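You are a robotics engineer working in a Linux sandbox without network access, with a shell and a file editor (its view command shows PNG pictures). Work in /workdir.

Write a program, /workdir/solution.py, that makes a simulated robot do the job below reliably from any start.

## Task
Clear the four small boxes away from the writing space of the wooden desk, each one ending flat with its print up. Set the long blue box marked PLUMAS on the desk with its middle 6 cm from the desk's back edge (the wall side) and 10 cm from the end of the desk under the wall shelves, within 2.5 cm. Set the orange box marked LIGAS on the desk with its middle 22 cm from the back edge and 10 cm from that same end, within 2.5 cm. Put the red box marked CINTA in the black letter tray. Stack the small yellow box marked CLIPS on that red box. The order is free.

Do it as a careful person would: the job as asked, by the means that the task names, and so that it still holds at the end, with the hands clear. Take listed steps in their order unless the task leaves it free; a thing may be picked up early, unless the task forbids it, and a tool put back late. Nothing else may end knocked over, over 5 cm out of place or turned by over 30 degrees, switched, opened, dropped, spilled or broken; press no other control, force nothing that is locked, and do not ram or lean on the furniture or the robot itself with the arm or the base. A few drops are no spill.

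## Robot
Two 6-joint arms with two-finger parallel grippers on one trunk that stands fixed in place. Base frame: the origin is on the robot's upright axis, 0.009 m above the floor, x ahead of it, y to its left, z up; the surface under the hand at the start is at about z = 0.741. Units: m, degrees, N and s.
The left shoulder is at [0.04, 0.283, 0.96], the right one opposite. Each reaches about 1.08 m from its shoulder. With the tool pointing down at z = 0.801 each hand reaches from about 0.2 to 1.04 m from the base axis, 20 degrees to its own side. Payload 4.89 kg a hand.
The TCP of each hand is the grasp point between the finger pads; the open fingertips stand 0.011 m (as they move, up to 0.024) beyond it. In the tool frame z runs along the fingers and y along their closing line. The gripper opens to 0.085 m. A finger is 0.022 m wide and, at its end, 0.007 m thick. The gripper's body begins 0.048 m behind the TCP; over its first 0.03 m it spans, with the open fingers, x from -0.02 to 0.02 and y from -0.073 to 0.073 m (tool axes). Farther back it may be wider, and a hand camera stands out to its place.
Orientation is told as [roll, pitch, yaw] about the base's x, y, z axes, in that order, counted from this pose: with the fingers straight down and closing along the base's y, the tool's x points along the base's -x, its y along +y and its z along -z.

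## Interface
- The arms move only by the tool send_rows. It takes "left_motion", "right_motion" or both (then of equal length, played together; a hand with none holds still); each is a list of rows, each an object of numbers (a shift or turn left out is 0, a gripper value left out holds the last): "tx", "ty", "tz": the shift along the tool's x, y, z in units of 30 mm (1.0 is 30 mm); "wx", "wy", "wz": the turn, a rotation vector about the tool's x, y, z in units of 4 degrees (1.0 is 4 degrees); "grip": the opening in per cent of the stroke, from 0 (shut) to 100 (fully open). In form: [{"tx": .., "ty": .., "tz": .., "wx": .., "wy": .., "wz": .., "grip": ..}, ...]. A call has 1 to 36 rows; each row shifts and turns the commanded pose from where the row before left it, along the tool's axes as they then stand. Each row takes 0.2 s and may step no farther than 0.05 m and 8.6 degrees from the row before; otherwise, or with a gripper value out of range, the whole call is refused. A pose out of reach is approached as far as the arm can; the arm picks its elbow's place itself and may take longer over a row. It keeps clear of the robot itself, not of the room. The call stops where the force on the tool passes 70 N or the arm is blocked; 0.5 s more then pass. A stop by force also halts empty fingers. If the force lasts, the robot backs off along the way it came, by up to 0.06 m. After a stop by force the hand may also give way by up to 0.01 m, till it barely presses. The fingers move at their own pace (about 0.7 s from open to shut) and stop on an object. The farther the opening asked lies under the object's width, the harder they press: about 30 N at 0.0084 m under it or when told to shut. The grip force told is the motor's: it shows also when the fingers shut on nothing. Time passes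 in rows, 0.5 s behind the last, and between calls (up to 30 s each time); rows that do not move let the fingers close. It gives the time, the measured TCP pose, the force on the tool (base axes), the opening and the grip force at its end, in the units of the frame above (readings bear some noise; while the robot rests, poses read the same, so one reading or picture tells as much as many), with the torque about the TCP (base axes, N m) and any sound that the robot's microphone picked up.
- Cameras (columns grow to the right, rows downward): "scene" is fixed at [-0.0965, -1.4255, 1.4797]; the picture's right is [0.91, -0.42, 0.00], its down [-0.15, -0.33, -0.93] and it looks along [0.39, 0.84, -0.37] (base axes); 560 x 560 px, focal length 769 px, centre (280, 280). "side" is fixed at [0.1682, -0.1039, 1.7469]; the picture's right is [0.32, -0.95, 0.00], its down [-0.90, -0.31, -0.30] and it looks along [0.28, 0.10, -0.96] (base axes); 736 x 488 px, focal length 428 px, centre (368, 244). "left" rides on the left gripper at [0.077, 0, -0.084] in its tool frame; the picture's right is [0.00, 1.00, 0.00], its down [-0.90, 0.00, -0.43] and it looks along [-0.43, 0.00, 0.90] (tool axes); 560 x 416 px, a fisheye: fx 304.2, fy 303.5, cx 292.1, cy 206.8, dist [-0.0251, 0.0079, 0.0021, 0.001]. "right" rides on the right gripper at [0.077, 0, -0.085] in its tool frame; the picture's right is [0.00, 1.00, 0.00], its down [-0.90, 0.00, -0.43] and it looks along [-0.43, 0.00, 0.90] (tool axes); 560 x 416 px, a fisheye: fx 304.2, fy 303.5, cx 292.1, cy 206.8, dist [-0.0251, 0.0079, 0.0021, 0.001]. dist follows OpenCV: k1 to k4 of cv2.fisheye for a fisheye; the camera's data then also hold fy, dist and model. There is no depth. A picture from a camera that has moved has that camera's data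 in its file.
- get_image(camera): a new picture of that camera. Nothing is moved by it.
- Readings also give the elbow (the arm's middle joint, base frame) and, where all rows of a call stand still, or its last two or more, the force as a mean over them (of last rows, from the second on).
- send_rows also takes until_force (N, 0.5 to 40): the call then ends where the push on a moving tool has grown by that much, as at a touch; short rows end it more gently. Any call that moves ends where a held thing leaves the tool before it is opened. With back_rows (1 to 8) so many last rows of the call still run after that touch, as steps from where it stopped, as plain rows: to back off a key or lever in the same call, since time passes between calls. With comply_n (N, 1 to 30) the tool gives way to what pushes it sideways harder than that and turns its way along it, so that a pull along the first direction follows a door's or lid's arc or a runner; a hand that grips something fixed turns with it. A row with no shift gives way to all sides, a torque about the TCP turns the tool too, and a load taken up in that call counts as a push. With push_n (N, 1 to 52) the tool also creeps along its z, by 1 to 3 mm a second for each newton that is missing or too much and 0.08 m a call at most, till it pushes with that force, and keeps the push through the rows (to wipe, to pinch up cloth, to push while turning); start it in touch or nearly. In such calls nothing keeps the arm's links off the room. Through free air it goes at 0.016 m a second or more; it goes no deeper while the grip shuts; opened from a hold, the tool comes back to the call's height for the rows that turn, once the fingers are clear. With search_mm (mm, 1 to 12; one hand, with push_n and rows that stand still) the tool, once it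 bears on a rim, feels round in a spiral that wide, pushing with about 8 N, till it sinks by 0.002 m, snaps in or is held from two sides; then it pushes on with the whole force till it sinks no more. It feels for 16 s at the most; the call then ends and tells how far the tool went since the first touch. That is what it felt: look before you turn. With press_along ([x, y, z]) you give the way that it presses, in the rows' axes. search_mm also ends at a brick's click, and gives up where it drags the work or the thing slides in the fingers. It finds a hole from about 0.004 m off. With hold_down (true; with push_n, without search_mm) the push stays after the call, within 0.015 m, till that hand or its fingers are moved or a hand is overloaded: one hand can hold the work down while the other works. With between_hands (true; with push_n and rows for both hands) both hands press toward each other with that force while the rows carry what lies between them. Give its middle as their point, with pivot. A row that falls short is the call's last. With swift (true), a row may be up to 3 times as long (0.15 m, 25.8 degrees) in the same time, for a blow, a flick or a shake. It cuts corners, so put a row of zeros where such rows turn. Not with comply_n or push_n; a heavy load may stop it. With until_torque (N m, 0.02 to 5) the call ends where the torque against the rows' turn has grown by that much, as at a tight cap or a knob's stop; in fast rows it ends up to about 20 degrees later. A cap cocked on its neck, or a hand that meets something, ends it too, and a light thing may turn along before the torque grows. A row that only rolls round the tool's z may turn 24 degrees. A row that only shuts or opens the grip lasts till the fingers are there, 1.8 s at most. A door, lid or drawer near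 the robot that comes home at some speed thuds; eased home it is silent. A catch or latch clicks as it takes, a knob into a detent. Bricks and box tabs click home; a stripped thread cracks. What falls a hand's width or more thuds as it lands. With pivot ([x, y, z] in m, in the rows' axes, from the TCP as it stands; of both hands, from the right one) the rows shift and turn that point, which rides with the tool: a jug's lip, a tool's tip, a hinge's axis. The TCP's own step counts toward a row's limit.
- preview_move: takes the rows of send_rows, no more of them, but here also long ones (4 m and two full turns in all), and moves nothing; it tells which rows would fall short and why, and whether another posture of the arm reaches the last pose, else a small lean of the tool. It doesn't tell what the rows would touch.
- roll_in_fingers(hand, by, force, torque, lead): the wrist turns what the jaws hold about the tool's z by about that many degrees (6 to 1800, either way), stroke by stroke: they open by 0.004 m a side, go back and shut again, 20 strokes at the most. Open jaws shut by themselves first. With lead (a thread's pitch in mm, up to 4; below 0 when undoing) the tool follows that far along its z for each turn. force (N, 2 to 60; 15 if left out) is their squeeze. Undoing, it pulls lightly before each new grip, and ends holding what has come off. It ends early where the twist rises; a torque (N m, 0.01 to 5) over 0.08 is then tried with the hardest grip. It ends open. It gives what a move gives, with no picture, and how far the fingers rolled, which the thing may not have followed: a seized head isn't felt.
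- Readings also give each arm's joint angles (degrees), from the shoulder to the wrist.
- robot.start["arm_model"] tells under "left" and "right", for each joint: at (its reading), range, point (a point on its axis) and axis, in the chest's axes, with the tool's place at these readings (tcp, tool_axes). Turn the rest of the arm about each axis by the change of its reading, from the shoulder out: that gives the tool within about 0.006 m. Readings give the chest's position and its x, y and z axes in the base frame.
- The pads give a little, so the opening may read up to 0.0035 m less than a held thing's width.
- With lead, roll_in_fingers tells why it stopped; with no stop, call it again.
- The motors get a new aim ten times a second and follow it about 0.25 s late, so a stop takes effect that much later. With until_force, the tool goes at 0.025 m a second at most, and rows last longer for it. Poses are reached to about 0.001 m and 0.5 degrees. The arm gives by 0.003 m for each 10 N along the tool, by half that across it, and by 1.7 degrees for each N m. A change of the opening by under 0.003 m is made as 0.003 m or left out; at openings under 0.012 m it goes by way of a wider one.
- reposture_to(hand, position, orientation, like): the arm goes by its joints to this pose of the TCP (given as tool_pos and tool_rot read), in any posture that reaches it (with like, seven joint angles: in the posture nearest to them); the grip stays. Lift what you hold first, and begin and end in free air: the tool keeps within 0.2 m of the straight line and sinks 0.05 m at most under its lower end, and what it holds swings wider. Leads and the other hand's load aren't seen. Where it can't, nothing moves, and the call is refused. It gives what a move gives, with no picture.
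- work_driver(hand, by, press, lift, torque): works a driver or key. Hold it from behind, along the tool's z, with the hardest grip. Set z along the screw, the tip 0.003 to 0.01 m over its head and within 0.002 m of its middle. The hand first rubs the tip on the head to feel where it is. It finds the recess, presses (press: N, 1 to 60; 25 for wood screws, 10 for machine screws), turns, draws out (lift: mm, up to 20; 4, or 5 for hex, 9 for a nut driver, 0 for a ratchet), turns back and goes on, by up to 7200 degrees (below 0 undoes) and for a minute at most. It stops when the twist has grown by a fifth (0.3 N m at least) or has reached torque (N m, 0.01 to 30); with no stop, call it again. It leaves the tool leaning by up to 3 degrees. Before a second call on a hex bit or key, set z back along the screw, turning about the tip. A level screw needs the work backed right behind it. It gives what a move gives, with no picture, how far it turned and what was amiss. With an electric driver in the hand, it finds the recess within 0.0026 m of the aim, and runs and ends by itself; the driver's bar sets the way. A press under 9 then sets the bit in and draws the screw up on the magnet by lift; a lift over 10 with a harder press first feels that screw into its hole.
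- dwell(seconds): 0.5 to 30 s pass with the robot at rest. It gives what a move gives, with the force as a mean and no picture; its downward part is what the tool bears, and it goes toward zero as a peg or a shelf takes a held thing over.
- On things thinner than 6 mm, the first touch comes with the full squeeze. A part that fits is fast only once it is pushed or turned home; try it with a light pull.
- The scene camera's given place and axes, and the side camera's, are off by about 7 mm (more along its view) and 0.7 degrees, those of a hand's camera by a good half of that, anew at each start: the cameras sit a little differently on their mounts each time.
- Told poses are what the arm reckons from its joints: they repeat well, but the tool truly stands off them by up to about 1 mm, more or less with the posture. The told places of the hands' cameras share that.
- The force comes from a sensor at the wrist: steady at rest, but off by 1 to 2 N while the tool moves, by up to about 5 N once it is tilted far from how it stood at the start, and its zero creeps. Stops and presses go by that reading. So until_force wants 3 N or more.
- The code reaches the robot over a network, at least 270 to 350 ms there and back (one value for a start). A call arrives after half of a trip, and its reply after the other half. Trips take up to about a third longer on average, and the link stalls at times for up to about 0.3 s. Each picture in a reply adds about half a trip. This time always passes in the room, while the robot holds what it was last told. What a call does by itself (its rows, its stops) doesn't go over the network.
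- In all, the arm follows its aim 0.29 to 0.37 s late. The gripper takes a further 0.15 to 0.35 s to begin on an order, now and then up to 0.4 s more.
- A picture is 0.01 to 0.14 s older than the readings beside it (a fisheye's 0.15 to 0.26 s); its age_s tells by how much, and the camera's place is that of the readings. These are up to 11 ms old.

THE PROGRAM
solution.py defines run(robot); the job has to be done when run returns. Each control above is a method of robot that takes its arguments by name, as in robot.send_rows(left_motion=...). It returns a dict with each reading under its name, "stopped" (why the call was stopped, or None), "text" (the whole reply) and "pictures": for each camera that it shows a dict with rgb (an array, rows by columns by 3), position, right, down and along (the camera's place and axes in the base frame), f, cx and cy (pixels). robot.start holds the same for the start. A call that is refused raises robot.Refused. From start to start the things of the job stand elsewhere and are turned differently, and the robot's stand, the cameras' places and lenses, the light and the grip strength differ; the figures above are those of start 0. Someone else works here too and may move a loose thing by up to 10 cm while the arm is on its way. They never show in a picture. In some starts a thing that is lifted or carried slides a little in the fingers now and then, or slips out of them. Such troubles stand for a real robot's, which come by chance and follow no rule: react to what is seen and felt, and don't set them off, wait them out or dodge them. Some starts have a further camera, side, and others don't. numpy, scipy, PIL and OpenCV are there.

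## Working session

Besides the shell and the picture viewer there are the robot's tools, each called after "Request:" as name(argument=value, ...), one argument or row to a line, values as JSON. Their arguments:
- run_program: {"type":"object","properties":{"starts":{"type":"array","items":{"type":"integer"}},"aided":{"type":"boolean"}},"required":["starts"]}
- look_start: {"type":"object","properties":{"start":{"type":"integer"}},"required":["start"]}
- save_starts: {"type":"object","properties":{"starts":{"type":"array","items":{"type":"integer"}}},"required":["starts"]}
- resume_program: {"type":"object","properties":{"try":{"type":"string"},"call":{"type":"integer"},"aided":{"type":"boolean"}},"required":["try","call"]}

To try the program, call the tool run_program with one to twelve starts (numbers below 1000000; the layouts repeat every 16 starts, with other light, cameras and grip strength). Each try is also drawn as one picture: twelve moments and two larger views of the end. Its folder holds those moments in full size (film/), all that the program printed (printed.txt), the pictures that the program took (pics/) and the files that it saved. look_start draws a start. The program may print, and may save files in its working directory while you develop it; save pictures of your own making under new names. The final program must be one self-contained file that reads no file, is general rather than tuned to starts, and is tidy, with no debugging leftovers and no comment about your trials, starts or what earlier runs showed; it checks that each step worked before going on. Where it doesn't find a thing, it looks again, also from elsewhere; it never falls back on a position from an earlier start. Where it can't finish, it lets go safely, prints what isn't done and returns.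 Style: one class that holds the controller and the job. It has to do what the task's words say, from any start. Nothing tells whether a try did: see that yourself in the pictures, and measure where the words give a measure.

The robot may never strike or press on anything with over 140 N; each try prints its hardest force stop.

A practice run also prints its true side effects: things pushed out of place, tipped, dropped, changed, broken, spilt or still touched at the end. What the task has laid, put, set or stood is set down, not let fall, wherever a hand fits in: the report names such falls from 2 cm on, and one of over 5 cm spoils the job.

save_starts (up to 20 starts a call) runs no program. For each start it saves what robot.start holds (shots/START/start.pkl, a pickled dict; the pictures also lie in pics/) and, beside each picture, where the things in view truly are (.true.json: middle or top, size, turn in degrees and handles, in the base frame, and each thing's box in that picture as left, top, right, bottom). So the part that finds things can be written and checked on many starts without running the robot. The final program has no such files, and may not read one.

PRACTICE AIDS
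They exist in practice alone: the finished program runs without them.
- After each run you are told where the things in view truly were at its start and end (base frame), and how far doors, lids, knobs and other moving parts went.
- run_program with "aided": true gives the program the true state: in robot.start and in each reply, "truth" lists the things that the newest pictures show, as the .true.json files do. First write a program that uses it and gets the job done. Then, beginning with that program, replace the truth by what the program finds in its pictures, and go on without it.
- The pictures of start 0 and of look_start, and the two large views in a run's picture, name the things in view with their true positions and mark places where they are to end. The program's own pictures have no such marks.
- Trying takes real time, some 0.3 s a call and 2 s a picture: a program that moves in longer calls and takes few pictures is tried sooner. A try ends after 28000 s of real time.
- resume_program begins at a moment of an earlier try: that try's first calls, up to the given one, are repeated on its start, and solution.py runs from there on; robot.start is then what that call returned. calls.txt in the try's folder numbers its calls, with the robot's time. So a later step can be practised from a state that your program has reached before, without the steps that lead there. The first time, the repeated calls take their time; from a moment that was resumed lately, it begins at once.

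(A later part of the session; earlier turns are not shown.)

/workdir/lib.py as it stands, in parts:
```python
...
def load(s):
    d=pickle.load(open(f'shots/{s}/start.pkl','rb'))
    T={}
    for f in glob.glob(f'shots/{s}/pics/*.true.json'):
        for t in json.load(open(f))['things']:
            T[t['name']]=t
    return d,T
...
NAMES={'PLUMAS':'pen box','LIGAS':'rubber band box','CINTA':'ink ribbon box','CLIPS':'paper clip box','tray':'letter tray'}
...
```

```bash
cd /workdir; cat > ev.py <<'E'
import sys,pickle,numpy as np
from lib import NAMES
np.set_printoptions(precision=3,suppress=True,linewidth=200)
def show(run,lo=0,hi=999,full=False):
    log=pickle.load(open(f'runs/{run}/log.pkl','rb')); last={}
    for i,(n,kw,r) in enumerate(log):
        T={t['name']:t for t in r.get('truth',[])}; ch=''
        for k,v in NAMES.items():
            if v in T:
                cur=np.r_[T[v]['centre'],T[v]['yaw'],T[v]['tilt']]
                if k in last and np.abs((cur-last[k])*[1,1,1,.001,.001]).max()>0.0025: ch+=f' {k}:{cur}'
                last[k]=cur
        if not lo<=i<=hi: continue
        if n=='send_rows':
            h='left' if 'left_motion' in kw else 'right'
            if full or ch or r['stopped']: print(i,r['clock'],h[0],len(kw[h+'_motion']),np.array(r[h+'_tool_pos']),r[h+'_tool_rot'],'w',r[h+'_gripper_width'],r[h+'_grasp_force'],'F',r[h+'_wrist_force'],(r['stopped'] or '')[8:60],ch,[l for l in r['text'].split('\n') if 'sound' in l or 'heard' in l] or '')
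        elif n=='get_image' and (ch or full): print(i,kw['camera'],ch)
if __name__=='__main__':
    show(sys.argv[1],*map(int,sys.argv[2:]))
E
python3 ev.py 007_start0 0 22 1; echo; python3 ev.py 007_start3 6 16 1; echo; python3 ev.py 007_start4 13 75
```

```text
1 5.5 r 11 [ 0.42 -0.54  1.04] [0.1, 0.0, 0.0] w 0.0851 0.1 F [0.3, 0.6, -0.5]   
2 9.3 l 14 [ 0.443 -0.085  0.841] [-0.2, 0.0, 64.1] w 0.0851 0.0 F [0.1, 0.3, 0.8]   
3 left 
4 11.4 l 2 [ 0.443 -0.085  0.841] [-0.2, 0.0, 64.1] w 0.0805 0.1 F [0.1, 0.0, 0.8]   
5 13.6 l 6 [ 0.443 -0.087  0.804] [0.3, 0.0, 64.1] w 0.0805 0.0 F [0.1, 0.1, 0.8]   CINTA:[ 0.449 -0.18   0.758 63.     0.   ] 
6 16.8 l 11 [ 0.443 -0.086  0.762] [-0.1, -0.1, 64.1] w 0.0805 0.0 F [0.2, 0.1, 0.3]   
7 left 
8 left 
9 19.1 l 2 [ 0.443 -0.086  0.762] [-0.1, 0.0, 64.1] w 0.0805 0.2 F [0.1, 0.4, 0.5]   
10 21.1 l 5 [ 0.443 -0.085  0.782] [-0.1, 0.0, 64.1] w 0.0805 0.0 F [-0.5, 0.1, 0.3]   
11 27.1 l 25 [0.423 0.54  1.041] [-0.2, -0.2, 0.0] w 0.0805 0.0 F [-0.5, 0.1, 0.7]   
12 side 
13 35.5 l 24 [ 0.445 -0.18   0.837] [0.5, -0.4, 62.7] w 0.0805 0.0 F [-0.2, -0.1, 0.2]   
14 left 
15 37.3 l 2 [ 0.445 -0.18   0.837] [0.4, -0.4, 62.6] w 0.0805 0.0 F [-0.3, -0.2, 0.6]   
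16 39.5 l 6 [ 0.449 -0.18   0.803] [0.0, 0.1, 63.1] w 0.0805 0.1 F [0.0, 0.4, 0.8]   
17 42.7 l 11 [ 0.449 -0.18   0.763] [0.0, 0.1, 63.1] w 0.0805 0.0 F [-0.5, 0.4, 0.6]   
18 left 
19 45.7 l 2 [ 0.449 -0.18   0.763] [-0.1, 0.1, 63.1] w 0.0688 14.0 F [-0.4, 0.1, 1.1]   
20 52.2 l 27 [0.745 0.079 0.783] [-0.1, -0.1, 99.9] w 0.0688 14.8 F [-0.4, 0.3, -0.4]   CINTA:[  0.745   0.079   0.778 100.      0.   ] 
21 left 
22 55.5 l 10 [0.745 0.078 0.767] [-0.1, -0.1, 99.9] w 0.0688 14.2 F [-0.1, 0.1, 1.0] in row 10 (left hand): the force on the tool changed  CINTA:[  0.746   0.078   0.762 100.      0.   ] 

6 16.1 l 11 [ 0.517 -0.094  0.765] [0.1, 0.0, 4.1] w 0.0805 0.0 F [0.3, -0.4, -0.2]   
7 left 
8 18.2 l 2 [ 0.517 -0.094  0.765] [-0.4, 0.1, 4.1] w 0.0693 10.9 F [0.7, -0.5, 0.9]   
9 20.2 l 21 [ 0.52  -0.066  0.818] [-0.3, -0.1, 2.8] w 0.0644 0.1 F [0.6, -0.3, -0.7] in row 6 (left hand): the held thing left the tool;   CINTA:[ 0.517 -0.081  0.76   3.     0.   ] 
10 left 
11 22.4 l 2 [ 0.52  -0.066  0.818] [-0.2, -0.1, 2.9] w 0.0805 0.0 F [0.0, -0.7, -0.8]   
12 24.3 l 5 [ 0.52  -0.066  0.838] [-0.2, -0.1, 2.9] w 0.0805 0.0 F [0.1, -0.5, -0.7]   
13 29.7 l 22 [0.42  0.541 1.04 ] [-0.1, 0.0, 0.1] w 0.0805 0.0 F [0.8, -0.7, -0.9]   
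14 side 
15 37.4 l 22 [ 0.354 -0.083  0.84 ] [0.0, 29.8, 85.7] w 0.0805 0.1 F [0.8, 0.5, 1.3]   
16 left 

22 53.6 r 21 [ 0.899 -0.213  0.797] [0.2, 0.0, 88.7] w 0.0536 24.9 F [-0.9, -1.9, -0.8]   PLUMAS:[  0.899  -0.213   0.782 -91.      0.   ] 
24 56.7 r 10 [ 0.899 -0.213  0.785] [0.1, -0.1, 89.2] w 0.0536 25.3 F [-0.6, -0.1, 0.3] in row 8 (right hand): the force on the tool changed  PLUMAS:[  0.9    -0.213   0.77  -91.      0.   ] 
31 73.5 r 6 [ 0.624 -0.089  0.82 ] [0.0, 0.0, 0.9] w 0.0802 0.1 F [0.1, 0.2, 0.6]   CINTA:[   0.673   -0.103    0.775 -178.       0.   ] 
32 75.9 r 11 [ 0.624 -0.089  0.804] [-0.3, 0.0, 0.9] w 0.0802 0.8 F [-0.2, -0.4, 2.8] in row 8 (right hand): the force on the tool changed  
45 106.2 r 19 [0.613 0.122 0.803] [0.1, -15.0, 2.1] w 0.0684 17.0 F [0.0, 0.0, 0.5]   CINTA:[   0.614    0.122    0.796 -177.       0.   ] 
47 109.7 r 10 [0.613 0.122 0.786] [0.1, -14.9, 2.2] w 0.0688 17.3 F [-0.2, -0.4, 0.8] in row 10 (right hand): the force on the tool change  CINTA:[   0.615    0.122    0.78  -177.       0.   ] 
58 134.2 r 25 [ 0.574 -0.031  0.866] [-0.1, -15.0, 2.9] w 0.041 0.1 F [-0.3, -0.2, 0.7] in row 18 (right hand): the held thing left the tool  CLIPS:[ 0.568 -0.062  0.771  2.     0.   ] 
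71 163.7 r 16 [0.615 0.121 0.834] [0.1, 15.0, -87.1] w 0.0699 26.5 F [0.9, -0.7, -1.2]   CLIPS:[0.616 0.122 0.824 3.    0.   ] 
73 167.1 r 10 [0.616 0.121 0.819] [0.1, 15.1, -86.8] w 0.0699 26.4 F [0.5, -1.6, 1.5] in row 10 (right hand): the force on the tool change  CLIPS:[0.616 0.123 0.809 3.    0.   ] 
```

```bash
cd /workdir; python3 ev.py 007_start4 0 36 1 | cut -c1-220; python3 ev.py 007_start4 76 100 1| cut -c1-220; python3 ev.py 007_start2 40 55 | cut -c1-220;  python3 ev.py 007_start1 0 30 1 | cut -c1-220; head -8 runs/007_start1/printed.txt
```

```text
1 5.8 l 14 [0.42 0.54 1.04] [-0.1, 0.0, 0.0] w 0.0851 0.0 F [0.0, -0.1, -0.8]   
2 9.5 r 14 [ 0.587 -0.191  0.858] [0.1, 0.1, -2.1] w 0.0851 0.0 F [0.5, -1.2, 0.6]   
3 right 
4 11.8 r 2 [ 0.587 -0.191  0.858] [0.1, 0.1, -2.1] w 0.0806 0.1 F [0.4, -1.0, 1.1]   
5 14.0 r 6 [ 0.587 -0.191  0.821] [0.1, 0.1, -2.1] w 0.0802 0.1 F [-0.5, -1.0, 0.8]   
6 17.2 r 11 [ 0.587 -0.191  0.778] [-0.2, -0.2, -2.1] w 0.0806 0.0 F [0.0, -0.2, 0.1]   
7 right 
8 20.3 r 2 [ 0.587 -0.191  0.779] [-0.3, -0.3, -2.0] w 0.0684 17.7 F [-1.4, -0.8, 5.0]   
9 23.1 r 22 [ 0.629 -0.069  0.84 ] [-0.1, 0.0, 1.8] w 0.0631 0.0 F [-0.3, -0.4, -0.5] in row 10 (right hand): the held thing left the tool  CINTA:[   0.624   -0.089    0.775 -179.       0.   ] 
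10 right 
11 25.4 r 2 [ 0.629 -0.069  0.84 ] [-0.1, 0.1, 1.8] w 0.0802 0.1 F [-0.7, -0.4, -0.7]   
12 27.4 r 5 [ 0.629 -0.069  0.859] [-0.1, 0.0, 1.8] w 0.0802 0.0 F [0.0, -0.7, -0.4]   
13 32.2 r 19 [ 0.421 -0.54   1.04 ] [0.1, 0.0, 0.0] w 0.0802 0.1 F [0.2, -0.9, -0.6]   
14 side 
15 38.8 r 17 [ 0.423 -0.234  0.851] [0.1, 0.3, 89.2] w 0.0802 0.1 F [-0.1, -0.7, 0.2]   
16 right 
17 41.1 r 2 [ 0.423 -0.234  0.851] [0.1, 0.2, 89.2] w 0.0654 0.0 F [0.0, -0.4, 0.3]   
18 43.2 r 6 [ 0.423 -0.234  0.815] [-0.1, -0.1, 88.7] w 0.0654 0.0 F [0.2, -1.2, 0.7]   
19 46.0 r 9 [ 0.423 -0.234  0.782] [-0.1, -0.1, 89.2] w 0.0654 0.1 F [0.1, -0.9, 0.5]   
20 right 
21 48.3 r 2 [ 0.423 -0.234  0.783] [-0.1, -0.1, 89.2] w 0.0536 24.3 F [0.2, -1.2, 0.5]   
22 53.6 r 21 [ 0.899 -0.213  0.797] [0.2, 0.0, 88.7] w 0.0536 24.9 F [-0.9, -1.9, -0.8]   PLUMAS:[  0.899  -0.213   0.782 -91.      0.   ] 
23 right 
24 56.7 r 10 [ 0.899 -0.213  0.785] [0.1, -0.1, 89.2] w 0.0536 25.3 F [-0.6, -0.1, 0.3] in row 8 (right hand): the force on the tool changed  PLUMAS:[  0.9    -0.213   0.77  -91.      0.   ] 
25 58.5 r 2 [ 0.899 -0.213  0.785] [0.1, -0.1, 89.2] w 0.065 0.0 F [-0.5, -0.5, 0.5]   
26 right 
27 61.0 r 5 [ 0.899 -0.213  0.811] [-0.3, 0.2, 89.2] w 0.065 0.1 F [0.1, -0.6, -0.4]   
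28 69.0 r 29 [ 0.625 -0.087  0.859] [0.0, 0.0, 0.9] w 0.065 0.0 F [0.1, -0.7, 0.6]   
29 right 
30 71.3 r 2 [ 0.625 -0.088  0.859] [0.0, 0.0, 0.9] w 0.0802 0.0 F [0.0, -0.6, 0.8]   
31 73.5 r 6 [ 0.624 -0.089  0.82 ] [0.0, 0.0, 0.9] w 0.0802 0.1 F [0.1, 0.2, 0.6]   CINTA:[   0.673   -0.103    0.775 -178.       0.   ] 
32 75.9 r 11 [ 0.624 -0.089  0.804] [-0.3, 0.0, 0.9] w 0.0802 0.8 F [-0.2, -0.4, 2.8] in row 8 (right hand): the force on the tool changed  
33 right 
34 77.8 r 2 [ 0.624 -0.089  0.804] [-0.2, 0.0, 0.9] w 0.0802 1.2 F [-0.7, -0.5, 2.6]   
35 79.7 r 5 [ 0.624 -0.089  0.823] [0.0, 0.0, 0.9] w 0.0802 0.0 F [-0.1, -0.6, -0.1]   
36 84.7 r 20 [ 0.421 -0.54   1.04 ] [0.1, 0.0, 0.0] w 0.0802 0.1 F [0.8, -0.4, 0.4]   
76 171.4 r 6 [0.616 0.113 0.849] [-0.2, 14.8, -86.9] w 0.0802 0.1 F [0.6, -1.0, -0.5]   
77 179.2 r 31 [0.382 0.091 0.875] [0.0, 30.0, 88.7] w 0.0802 0.0 F [-1.7, -1.3, 1.0]   
78 right 
79 181.5 r 2 [0.382 0.091 0.875] [0.0, 30.0, 88.7] w 0.0851 0.0 F [-1.4, -1.3, 1.4]   
80 183.6 r 6 [0.383 0.07  0.839] [0.0, 30.0, 89.1] w 0.0851 0.0 F [-0.9, -0.7, 2.1]   
81 186.9 r 14 [0.383 0.047 0.801] [-0.3, 30.0, 89.1] w 0.0851 0.0 F [-1.4, -0.7, 2.5] in row 12 (right hand): the force on the tool change  
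82 right 
83 188.8 r 2 [0.383 0.047 0.801] [-0.1, 30.0, 89.1] w 0.0851 0.0 F [-1.4, -0.8, 2.3]   
84 190.8 r 5 [0.382 0.059 0.821] [0.0, 30.0, 89.2] w 0.0851 0.2 F [-0.9, -1.2, 1.7]   
85 196.4 r 23 [ 0.418 -0.54   1.039] [0.0, 0.0, 0.1] w 0.0851 0.1 F [0.1, -0.2, 0.0]   
86 side 
87 202.0 l 17 [0.382 0.091 0.876] [0.0, 30.0, 88.8] w 0.0851 0.0 F [1.6, 0.8, -0.5]   
88 left 
89 203.8 l 2 [0.382 0.091 0.876] [-0.1, 30.1, 88.7] w 0.0851 0.1 F [1.9, 0.9, -0.3]   
90 206.0 l 6 [0.383 0.07  0.838] [0.0, 30.0, 89.2] w 0.0851 0.0 F [0.8, 1.1, 0.2]   
91 209.3 l 13 [0.381 0.047 0.8  ] [-0.2, 29.9, 89.2] w 0.0851 0.3 F [1.0, 0.9, -0.3] in row 12 (left hand): the force on the tool changed  
92 left 
93 211.2 l 2 [0.381 0.047 0.8  ] [0.0, 30.0, 89.2] w 0.0851 0.2 F [0.5, 1.0, -0.4]   
94 213.2 l 5 [0.382 0.059 0.82 ] [0.0, 30.0, 89.3] w 0.0851 0.0 F [1.7, 0.4, -1.6]   
95 218.2 l 20 [0.422 0.539 1.04 ] [0.1, 0.2, -0.2] w 0.0851 0.0 F [1.2, -0.1, -0.3]   
96 side 
97 223.8 l 17 [0.383 0.091 0.875] [0.0, 29.9, 88.9] w 0.0851 0.1 F [1.5, 0.7, -0.6]   
98 left 
99 225.7 l 2 [0.383 0.091 0.875] [-0.1, 29.9, 88.9] w 0.0851 0.1 F [1.8, 1.1, -0.4]   
100 227.8 l 6 [0.383 0.069 0.838] [-0.1, 29.9, 88.9] w 0.0851 0.0 F [1.2, 0.8, -0.7]   
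45 111.8 l 6 [0.458 0.11  0.818] [0.0, 0.4, -91.0] w 0.0585 0.1 F [-0.1, -0.6, -0.3]   CLIPS:[  0.546   0.112   0.771 -86.      0.   ] 
1 8.2 l 14 [0.419 0.541 1.04 ] [-0.1, -0.1, 0.0] w 0.0853 0.0 F [0.1, 0.2, 0.9]   
2 14.0 r 24 [ 0.57  -0.271  0.853] [0.0, 29.8, -132.8] w 0.0853 0.0 F [0.6, -1.0, 0.0]   
3 right 
4 16.0 r 2 [ 0.57  -0.271  0.853] [0.0, 29.8, -132.8] w 0.0803 0.0 F [0.5, -1.1, 0.1]   
5 18.2 r 6 [ 0.585 -0.256  0.816] [-0.1, 30.2, -133.2] w 0.08 0.1 F [0.6, -1.4, 0.4]   
6 21.3 r 11 [ 0.602 -0.238  0.775] [-0.2, 30.2, -133.2] w 0.08 0.1 F [0.3, -1.6, 0.3]   
7 right 
8 24.5 r 2 [ 0.602 -0.238  0.775] [0.3, 30.0, -132.9] w 0.0685 16.2 F [1.2, -0.5, 2.5]   
9 30.8 r 26 [0.791 0.084 0.796] [0.0, 30.1, -93.8] w 0.0685 16.3 F [1.3, -0.9, -1.4]   CINTA:[ 0.792  0.087  0.788 86.     0.   ] 
10 right 
11 34.4 r 10 [0.793 0.083 0.779] [0.2, 30.1, -94.1] w 0.0685 16.4 F [1.6, -0.9, -0.3] in row 10 (right hand): the force on the tool change  CINTA:[ 0.794  0.086  0.771 86.     0.   ] 
12 36.1 r 2 [0.793 0.083 0.779] [-0.3, 30.0, -94.4] w 0.0809 0.1 F [1.3, -0.5, -0.5]   
13 right 
14 39.0 r 7 [0.791 0.061 0.819] [0.3, 30.1, -93.6] w 0.0809 0.0 F [0.9, -0.2, -1.0]   
15 left 
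16 43.8 l 2 [0.419 0.541 1.04 ] [0.0, 0.0, 0.0] w 0.0583 0.1 F [-1.9, -0.6, 0.3]   
17 45.7 l 5 [0.419 0.54  1.06 ] [0.0, 0.0, 0.0] w 0.0583 0.1 F [0.7, -0.8, -0.7]   
18 47.3 l 3 [0.42  0.54  1.039] [0.0, 0.0, 0.0] w 0.0583 0.1 F [-0.3, -0.1, 0.1]   
19 side 
20 left 
21 52.0 l 2 [0.42  0.54  1.039] [0.0, 0.0, 0.0] w 0.0583 0.0 F [-0.1, -0.1, 0.0]   
22 54.0 l 5 [0.42 0.54 1.06] [0.0, 0.0, 0.0] w 0.0583 0.1 F [-0.2, -0.6, -0.3]   
23 55.8 l 4 [0.42  0.539 1.04 ] [0.0, 0.0, 0.0] w 0.0583 0.0 F [0.2, 0.5, 0.7]   
24 side 
25 left 
26 60.6 l 2 [0.42  0.539 1.04 ] [0.0, 0.0, 0.0] w 0.0583 0.0 F [0.2, 0.6, 0.9]   
27 62.6 l 5 [0.42  0.54  1.059] [0.0, 0.0, 0.0] w 0.0583 0.0 F [0.2, 0.2, 0.1]   
28 64.2 l 3 [0.42  0.541 1.041] [0.0, 0.0, 0.0] w 0.0583 0.1 F [-0.3, -1.2, 0.2]   
29 side 
30 left 
CINTA right 3.265262314949318 [  0.  30. -94.]
CLIPS left 3.021152094807857 [ 0.  0. 86.]
the right hand has no free way None
CLIPS left 3.0209706827869844 [ 0.  0. 86.]
the right hand has no free way None
CLIPS left 3.0206275118475556 [ 0.  0. 86.]
the right hand has no free way None
CLIPS left 3.0213536038488575 [ 0.  0. 86.]
```

```bash
cd /workdir && ls && cat src/a_head.py src/b_core.py
```

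```text
ev.py
lib.py
o1.txt
o2.txt
pics
runs
shots
solution.py
src
start0
t1.py
t2.py
t3.py
t4.py
"""Clears the four small boxes away from the writing space of the desk.

The boxes are recognised by the print on their lids, the desk and the tray by
their outlines. Each transfer is planned against a model of the arms and the
furniture, the box is carried low and set down by touch, and every step is
checked with the hand's camera and repeated if it did not work.

Units are metres and radians. A pose is (x, y, z, roll, pitch, yaw) of a tool.
A block is an upright cuboid: (x, y, z, yaw) of its middle and its half sizes.
The desk's frame has its origin at the top's back corner under the shelves,
with x toward the wall and y along the back edge.
"""
from itertools import product
from types import SimpleNamespace as Record

import cv2
import numpy as np
from scipy import ndimage
from scipy.optimize import least_squares
from scipy.spatial.transform import Rotation

# The job.
SIZES = {
    "PLUMAS": np.array([0.155, 0.055, 0.024]),
    "LIGAS": np.array([0.100, 0.075, 0.045]),
    "CINTA": np.array([0.080, 0.070, 0.034]),
    "CLIPS": np.array([0.070, 0.048, 0.026]),
}
DESK_GOALS = {"PLUMAS": (-0.06, 0.10), "LIGAS": (-0.22, 0.10)}
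GOAL_TOLERANCE = 0.018
MAX_ROUNDS = 24

# The furniture, as lowest and highest corners in the desk's frame.
DESK_HEIGHT = 0.75
DESK_DEPTH = 0.655
DESK_THICKNESS = 0.028
FURNITURE = {
    "desk": ((-DESK_DEPTH, 0.0, -0.7), (0.0, 2.1, 0.0)),
    "shelves": ((-0.262, -1.4, 0.398), (0.09, 0.275, 1.4)),
    "bracket": ((-0.2, 0.2, 0.372), (0.09, 0.228, 0.4)),
    "wall": ((0.07, -2.0, -0.7), (0.5, 2.5, 1.4)),
    "monitor": ((-0.45, 1.0, 0.0), (0.0, 2.1, 0.5)),
}
TRAY_SIZE = np.array([0.255, 0.345, 0.065])
TRAY_FLOOR = 0.007
TRAY_WALL = 0.006

# The robot. The sign of a hand is the way along y toward the other arm.
HANDS = {"right": 1.0, "left": -1.0}
TRUNK = np.array([[0.0, 0.0, 0.76, 0.0, 0.165, 0.56, 0.04],
                  [-0.06, 0.0, 1.3, 0.0, 0.035, 0.035, 0.5]])
UPPER_ARM, FOREARM, WRIST_OFFSET, WRIST_LINK, HAND_LENGTH = 0.425, 0.392, 0.134, 0.1, 0.242
STROKE = 0.085
TOOL_DOWN = np.diag([-1.0, 1.0, -1.0])
UP = np.array([0.0, 0.0, 1.0])

# The handling.
FINGER_PLAY = 0.010
FINGERTIP_GAP = 0.005
SQUEEZE = 0.006
CARRY_GAP = 0.015


class DeskClearer:
    """Sees the desk, moves the arms and does the job."""

    def __init__(self, robot):
        self.robot = robot
        self.state = robot.start
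        self.desk = None
        self.tray = None
        self.clutter = []
        self.boxes = {}
        self.set_down = set()
        self.parked = set()
        self.load = None

    # ---------------------------------------------------------------- geometry

    @staticmethod
    def turn(yaw):
        return Rotation.from_euler("z", yaw).as_matrix()

    @staticmethod
    def heading(axes):
        return np.arctan2(axes[1, 0], axes[0, 0])

    @staticmethod
    def wrap(angle, period=2 * np.pi):
        return (angle + period / 2) % period - period / 2

    @staticmethod
    def tool_axes(poses):
        return Rotation.from_euler("xyz", poses[..., 3:]).as_matrix() @ TOOL_DOWN

    def shoulder(self, hand):
        start = self.robot.start
        return np.add(start["chest position"], start["arm_model"][hand]["point"][0])

    def pose(self, hand, position, axes):
        """Poses for tool places and axes, with the yaw counted as the wrist can turn."""
        angles = Rotation.from_matrix(axes @ TOOL_DOWN).as_euler("xyz")
        reach = position - HAND_LENGTH * axes[..., 2] - self.shoulder(hand)
        azimuth = self.azimuth(hand, reach)
        angles[..., 2] = azimuth + self.wrap(angles[..., 2] - azimuth)
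        return np.concatenate([position, angles], axis=-1)

    @staticmethod
    def azimuth(hand, reach):
        """The way an arm points when its wrist stands at `reach` from the shoulder."""
        radius = np.maximum(np.hypot(reach[..., 0], reach[..., 1]), WRIST_OFFSET)
        return (np.arctan2(reach[..., 1], reach[..., 0])
                - HANDS[hand] * np.arcsin(WRIST_OFFSET / radius))

    def here(self, hand):
        told = np.r_[self.state[f"{hand}_tool_pos"], np.radians(self.state[f"{hand}_tool_rot"])]
        return self.pose(hand, told[:3], self.tool_axes(told))

    def opening(self, hand):
        return self.state[f"{hand}_gripper_width"]

    @staticmethod
    def into(frame, points):
        """Base coordinates to those of a thing's frame."""
        return (np.asarray(points) - frame.origin) @ frame.axes

    @staticmethod
    def out_of(frame, points):
        """Coordinates in a thing's frame to those of the base."""
        return np.asarray(points) @ frame.axes.T + frame.origin

    def with_tool(self, poses, points):
        """Where points of the tool's frame are at each pose."""
        return points @ self.tool_axes(poses).transpose(0, 2, 1) + poses[:, None, :3]

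    def block(self, frame, low, high):
        middle = self.out_of(frame, np.add(low, high) / 2)
        return np.r_[middle, self.heading(frame.axes), np.subtract(high, low) / 2]

    @staticmethod
    def beyond(block, points):
        """How far points lie outside a block's outline, and how far over or under it."""
        x, y, z = (points[..., k] - block[k] for k in range(3))
        cos, sin = np.cos(block[3]), np.sin(block[3])
        along = np.maximum(np.abs(cos * x + sin * y) - block[4], 0)
        across = np.maximum(np.abs(cos * y - sin * x) - block[5], 0)
        return np.sqrt(along ** 2 + across ** 2), np.maximum(np.abs(z) - block[6], 0)

    @staticmethod
    def stance(box):
        """A box's axes and sizes, reordered so that the third axis points up."""
        order = np.roll([0, 1, 2], 2 - np.argmax(np.abs(box.axes[2])))
        axes = box.axes[:, order]
        return axes * [1, *[np.sign(axes[2, 2])] * 2], SIZES[box.name][order]

    def box_block(self, box):
        axes, size = self.stance(box)
        yaw = self.heading(axes)
        return np.r_[box.origin, yaw, np.abs(self.turn(-yaw) @ axes) @ size / 2]

    def tray_blocks(self):
        """The tray's floor and its four walls."""
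        (x, y), top = TRAY_SIZE[:2] / 2, TRAY_SIZE[2]
        return [self.block(self.tray, low, high) for low, high in (
            ((-x, -y, 0), (x, y, TRAY_FLOOR)),
            ((-x, -y, 0), (TRAY_WALL - x, y, top)), ((x - TRAY_WALL, -y, 0), (x, y, top)),
            ((-x, -y, 0), (x, TRAY_WALL - y, top)), ((-x, y - TRAY_WALL, 0), (x, y, top)))]

    def loose_blocks(self, but=None):
        """What stands on the desk, leaving out one box."""
        blocks = [self.box_block(box) for name, box in self.boxes.items() if name != but]
        return blocks + (self.tray_blocks() if self.tray else []) + self.clutter

    def edge_room(self, points):
        """How far points lie inside the desk's edges."""
        x, y, _ = np.moveaxis(self.into(self.desk, points), -1, 0)
        return np.minimum(np.minimum(-x, x + DESK_DEPTH), y)

    # --------------------------------------------------------- the robot's shape

    @staticmethod
    def fingertip(opening):
        """How far the fingertips stand beyond the TCP at an opening."""
        return 0.024 - 0.013 * np.clip(opening / STROKE, 0, 1) ** 2.5

    def fingers(self, opening):
        """Points on cross sections of both fingers: (finger, section, point, xyz)."""
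        tip, pad = self.fingertip(opening), opening / 2
        sections = ((tip, 0.011, pad, pad + 0.007), (tip - 0.008, 0.011, pad, pad + 0.012),
                    (tip - 0.020, 0.011, pad, pad + 0.013), (tip - 0.033, 0.011, pad, pad + 0.014),
                    (tip - 0.039, 0.015, pad, pad + 0.031), (-0.05, 0.02, 0.55 * pad, pad + 0.031),
                    (-0.072, 0.02, 0.0, 0.068))
        return np.array([[[(x, side * y, z) for x in (-half, 0, half) for y in (inner, outer)]
                          for z, half, inner, outer in sections] for side in (-1, 1)])

    def arm(self, hand, poses):
        """Balls that cover the arm at each pose, and the room left to its joints' limits."""
        base, tool = self.shoulder(hand), self.tool_axes(poses)
        along = tool[:, :, 2]
        wrist = poses[:, :3] - HAND_LENGTH * along
        azimuth = self.azimuth(hand, wrist - base)
        ahead = np.stack([np.cos(azimuth), np.sin(azimuth), 0 * azimuth], axis=1)
        inward = HANDS[hand] * np.cross(UP, ahead)
        link = HANDS[hand] * np.cross(along, inward)
        link /= np.linalg.norm(link, axis=1, keepdims=True)
        knuckle = wrist - WRIST_LINK * link
        cuff = knuckle - 0.127 * inward
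        out, up = np.sum((cuff - base) * ahead, axis=1), cuff[:, 2] - base[2]
        span = np.hypot(out, up)
        spread = (UPPER_ARM ** 2 + span ** 2 - FOREARM ** 2) / (2 * UPPER_ARM * span)
        slope = (np.arctan2(up, out) + np.arccos(np.clip(spread, -1, 1)))[:, None]
        elbow = base + UPPER_ARM * (np.cos(slope) * ahead + np.sin(slope) * UP) + 0.007 * inward
        camera = poses[:, :3] + tool @ [0.082, 0.0, -0.096]
        limbs = ((base + 0 * inward, base + 0.07 * inward, 2, 0.07),
                 (base + 0.138 * inward, elbow + 0.131 * inward, 8, 0.058),
                 (elbow + 0.065 * inward, elbow, 2, 0.06),
                 (0.9 * elbow + 0.1 * cuff, cuff, 12, 0.044),
                 (cuff - 0.02 * inward, knuckle, 5, 0.043),
                 (knuckle - 0.015 * link, wrist, 4, 0.043),
                 (wrist - 0.02 * along, wrist + 0.15 * along, 5, 0.044),
                 (camera, camera, 1, 0.03))
        twist = np.arccos(np.clip(-np.sum(tool[:, :, 0] * link, axis=1), -1, 1))
        room = np.min([UPPER_ARM + FOREARM - span, span - 0.125, 0.1 * (np.radians(172) - twist),
                       np.linalg.norm((wrist - base)[:, :2], axis=1) - 0.17], axis=0)
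        return Record(
            balls=np.concatenate([np.linspace(a, b, n, axis=1) for a, b, n, _ in limbs], axis=1),
            radii=np.concatenate([[radius] * n for _, _, n, radius in limbs]),
            room=room, upper=slice(0, 10), hand=slice(-10, None))

    def risk(self, hand, poses, opening, but=None, other_at=None):
        """A cost per pose that grows as the arm nears things or limits; infinite if too near."""
        arm = self.arm(hand, poses)
        costs = np.full(len(poses), np.inf)
        within = arm.room > 0.008
        if not within.any():
            return costs
        balls = arm.balls[within]
        fingers = self.with_tool(poses[within], self.fingers(opening).reshape(-1, 3))
        gaps = [arm.room[within] / 0.008]
        furniture = [self.block(self.desk, *corners) for corners in FURNITURE.values()]
        for block in [*furniture, *TRUNK, *self.loose_blocks(but)]:
            gaps.append((np.hypot(*self.beyond(block, balls)) - arm.radii).min(axis=1) / 0.012)
            gaps.append(np.hypot(*self.beyond(block, fingers)).min(axis=1) / 0.002)
        other_hand = self.other(hand)
        other = self.arm(other_hand, (self.here(other_hand) if other_at is None else other_at)[None])
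        for mine, centres, radii in ((arm.hand, balls[:, arm.upper], arm.radii[arm.upper] + 0.025),
                                     (slice(None, None, 2), other.balls, other.radii + 0.03)):
            apart = np.linalg.norm(balls[:, mine, None] - centres[:, None], axis=3)
            gaps.append((apart - arm.radii[mine, None] - radii).min(axis=(1, 2)) / 0.012)
        gaps = np.array(gaps)
        costs[within] = np.where(gaps.min(axis=0) < 1, np.inf,
                                 (np.maximum(3 - gaps, 0) ** 2).sum(axis=0))
        return costs

    @staticmethod
    def other(hand):
        return "left" if hand == "right" else "right"
```

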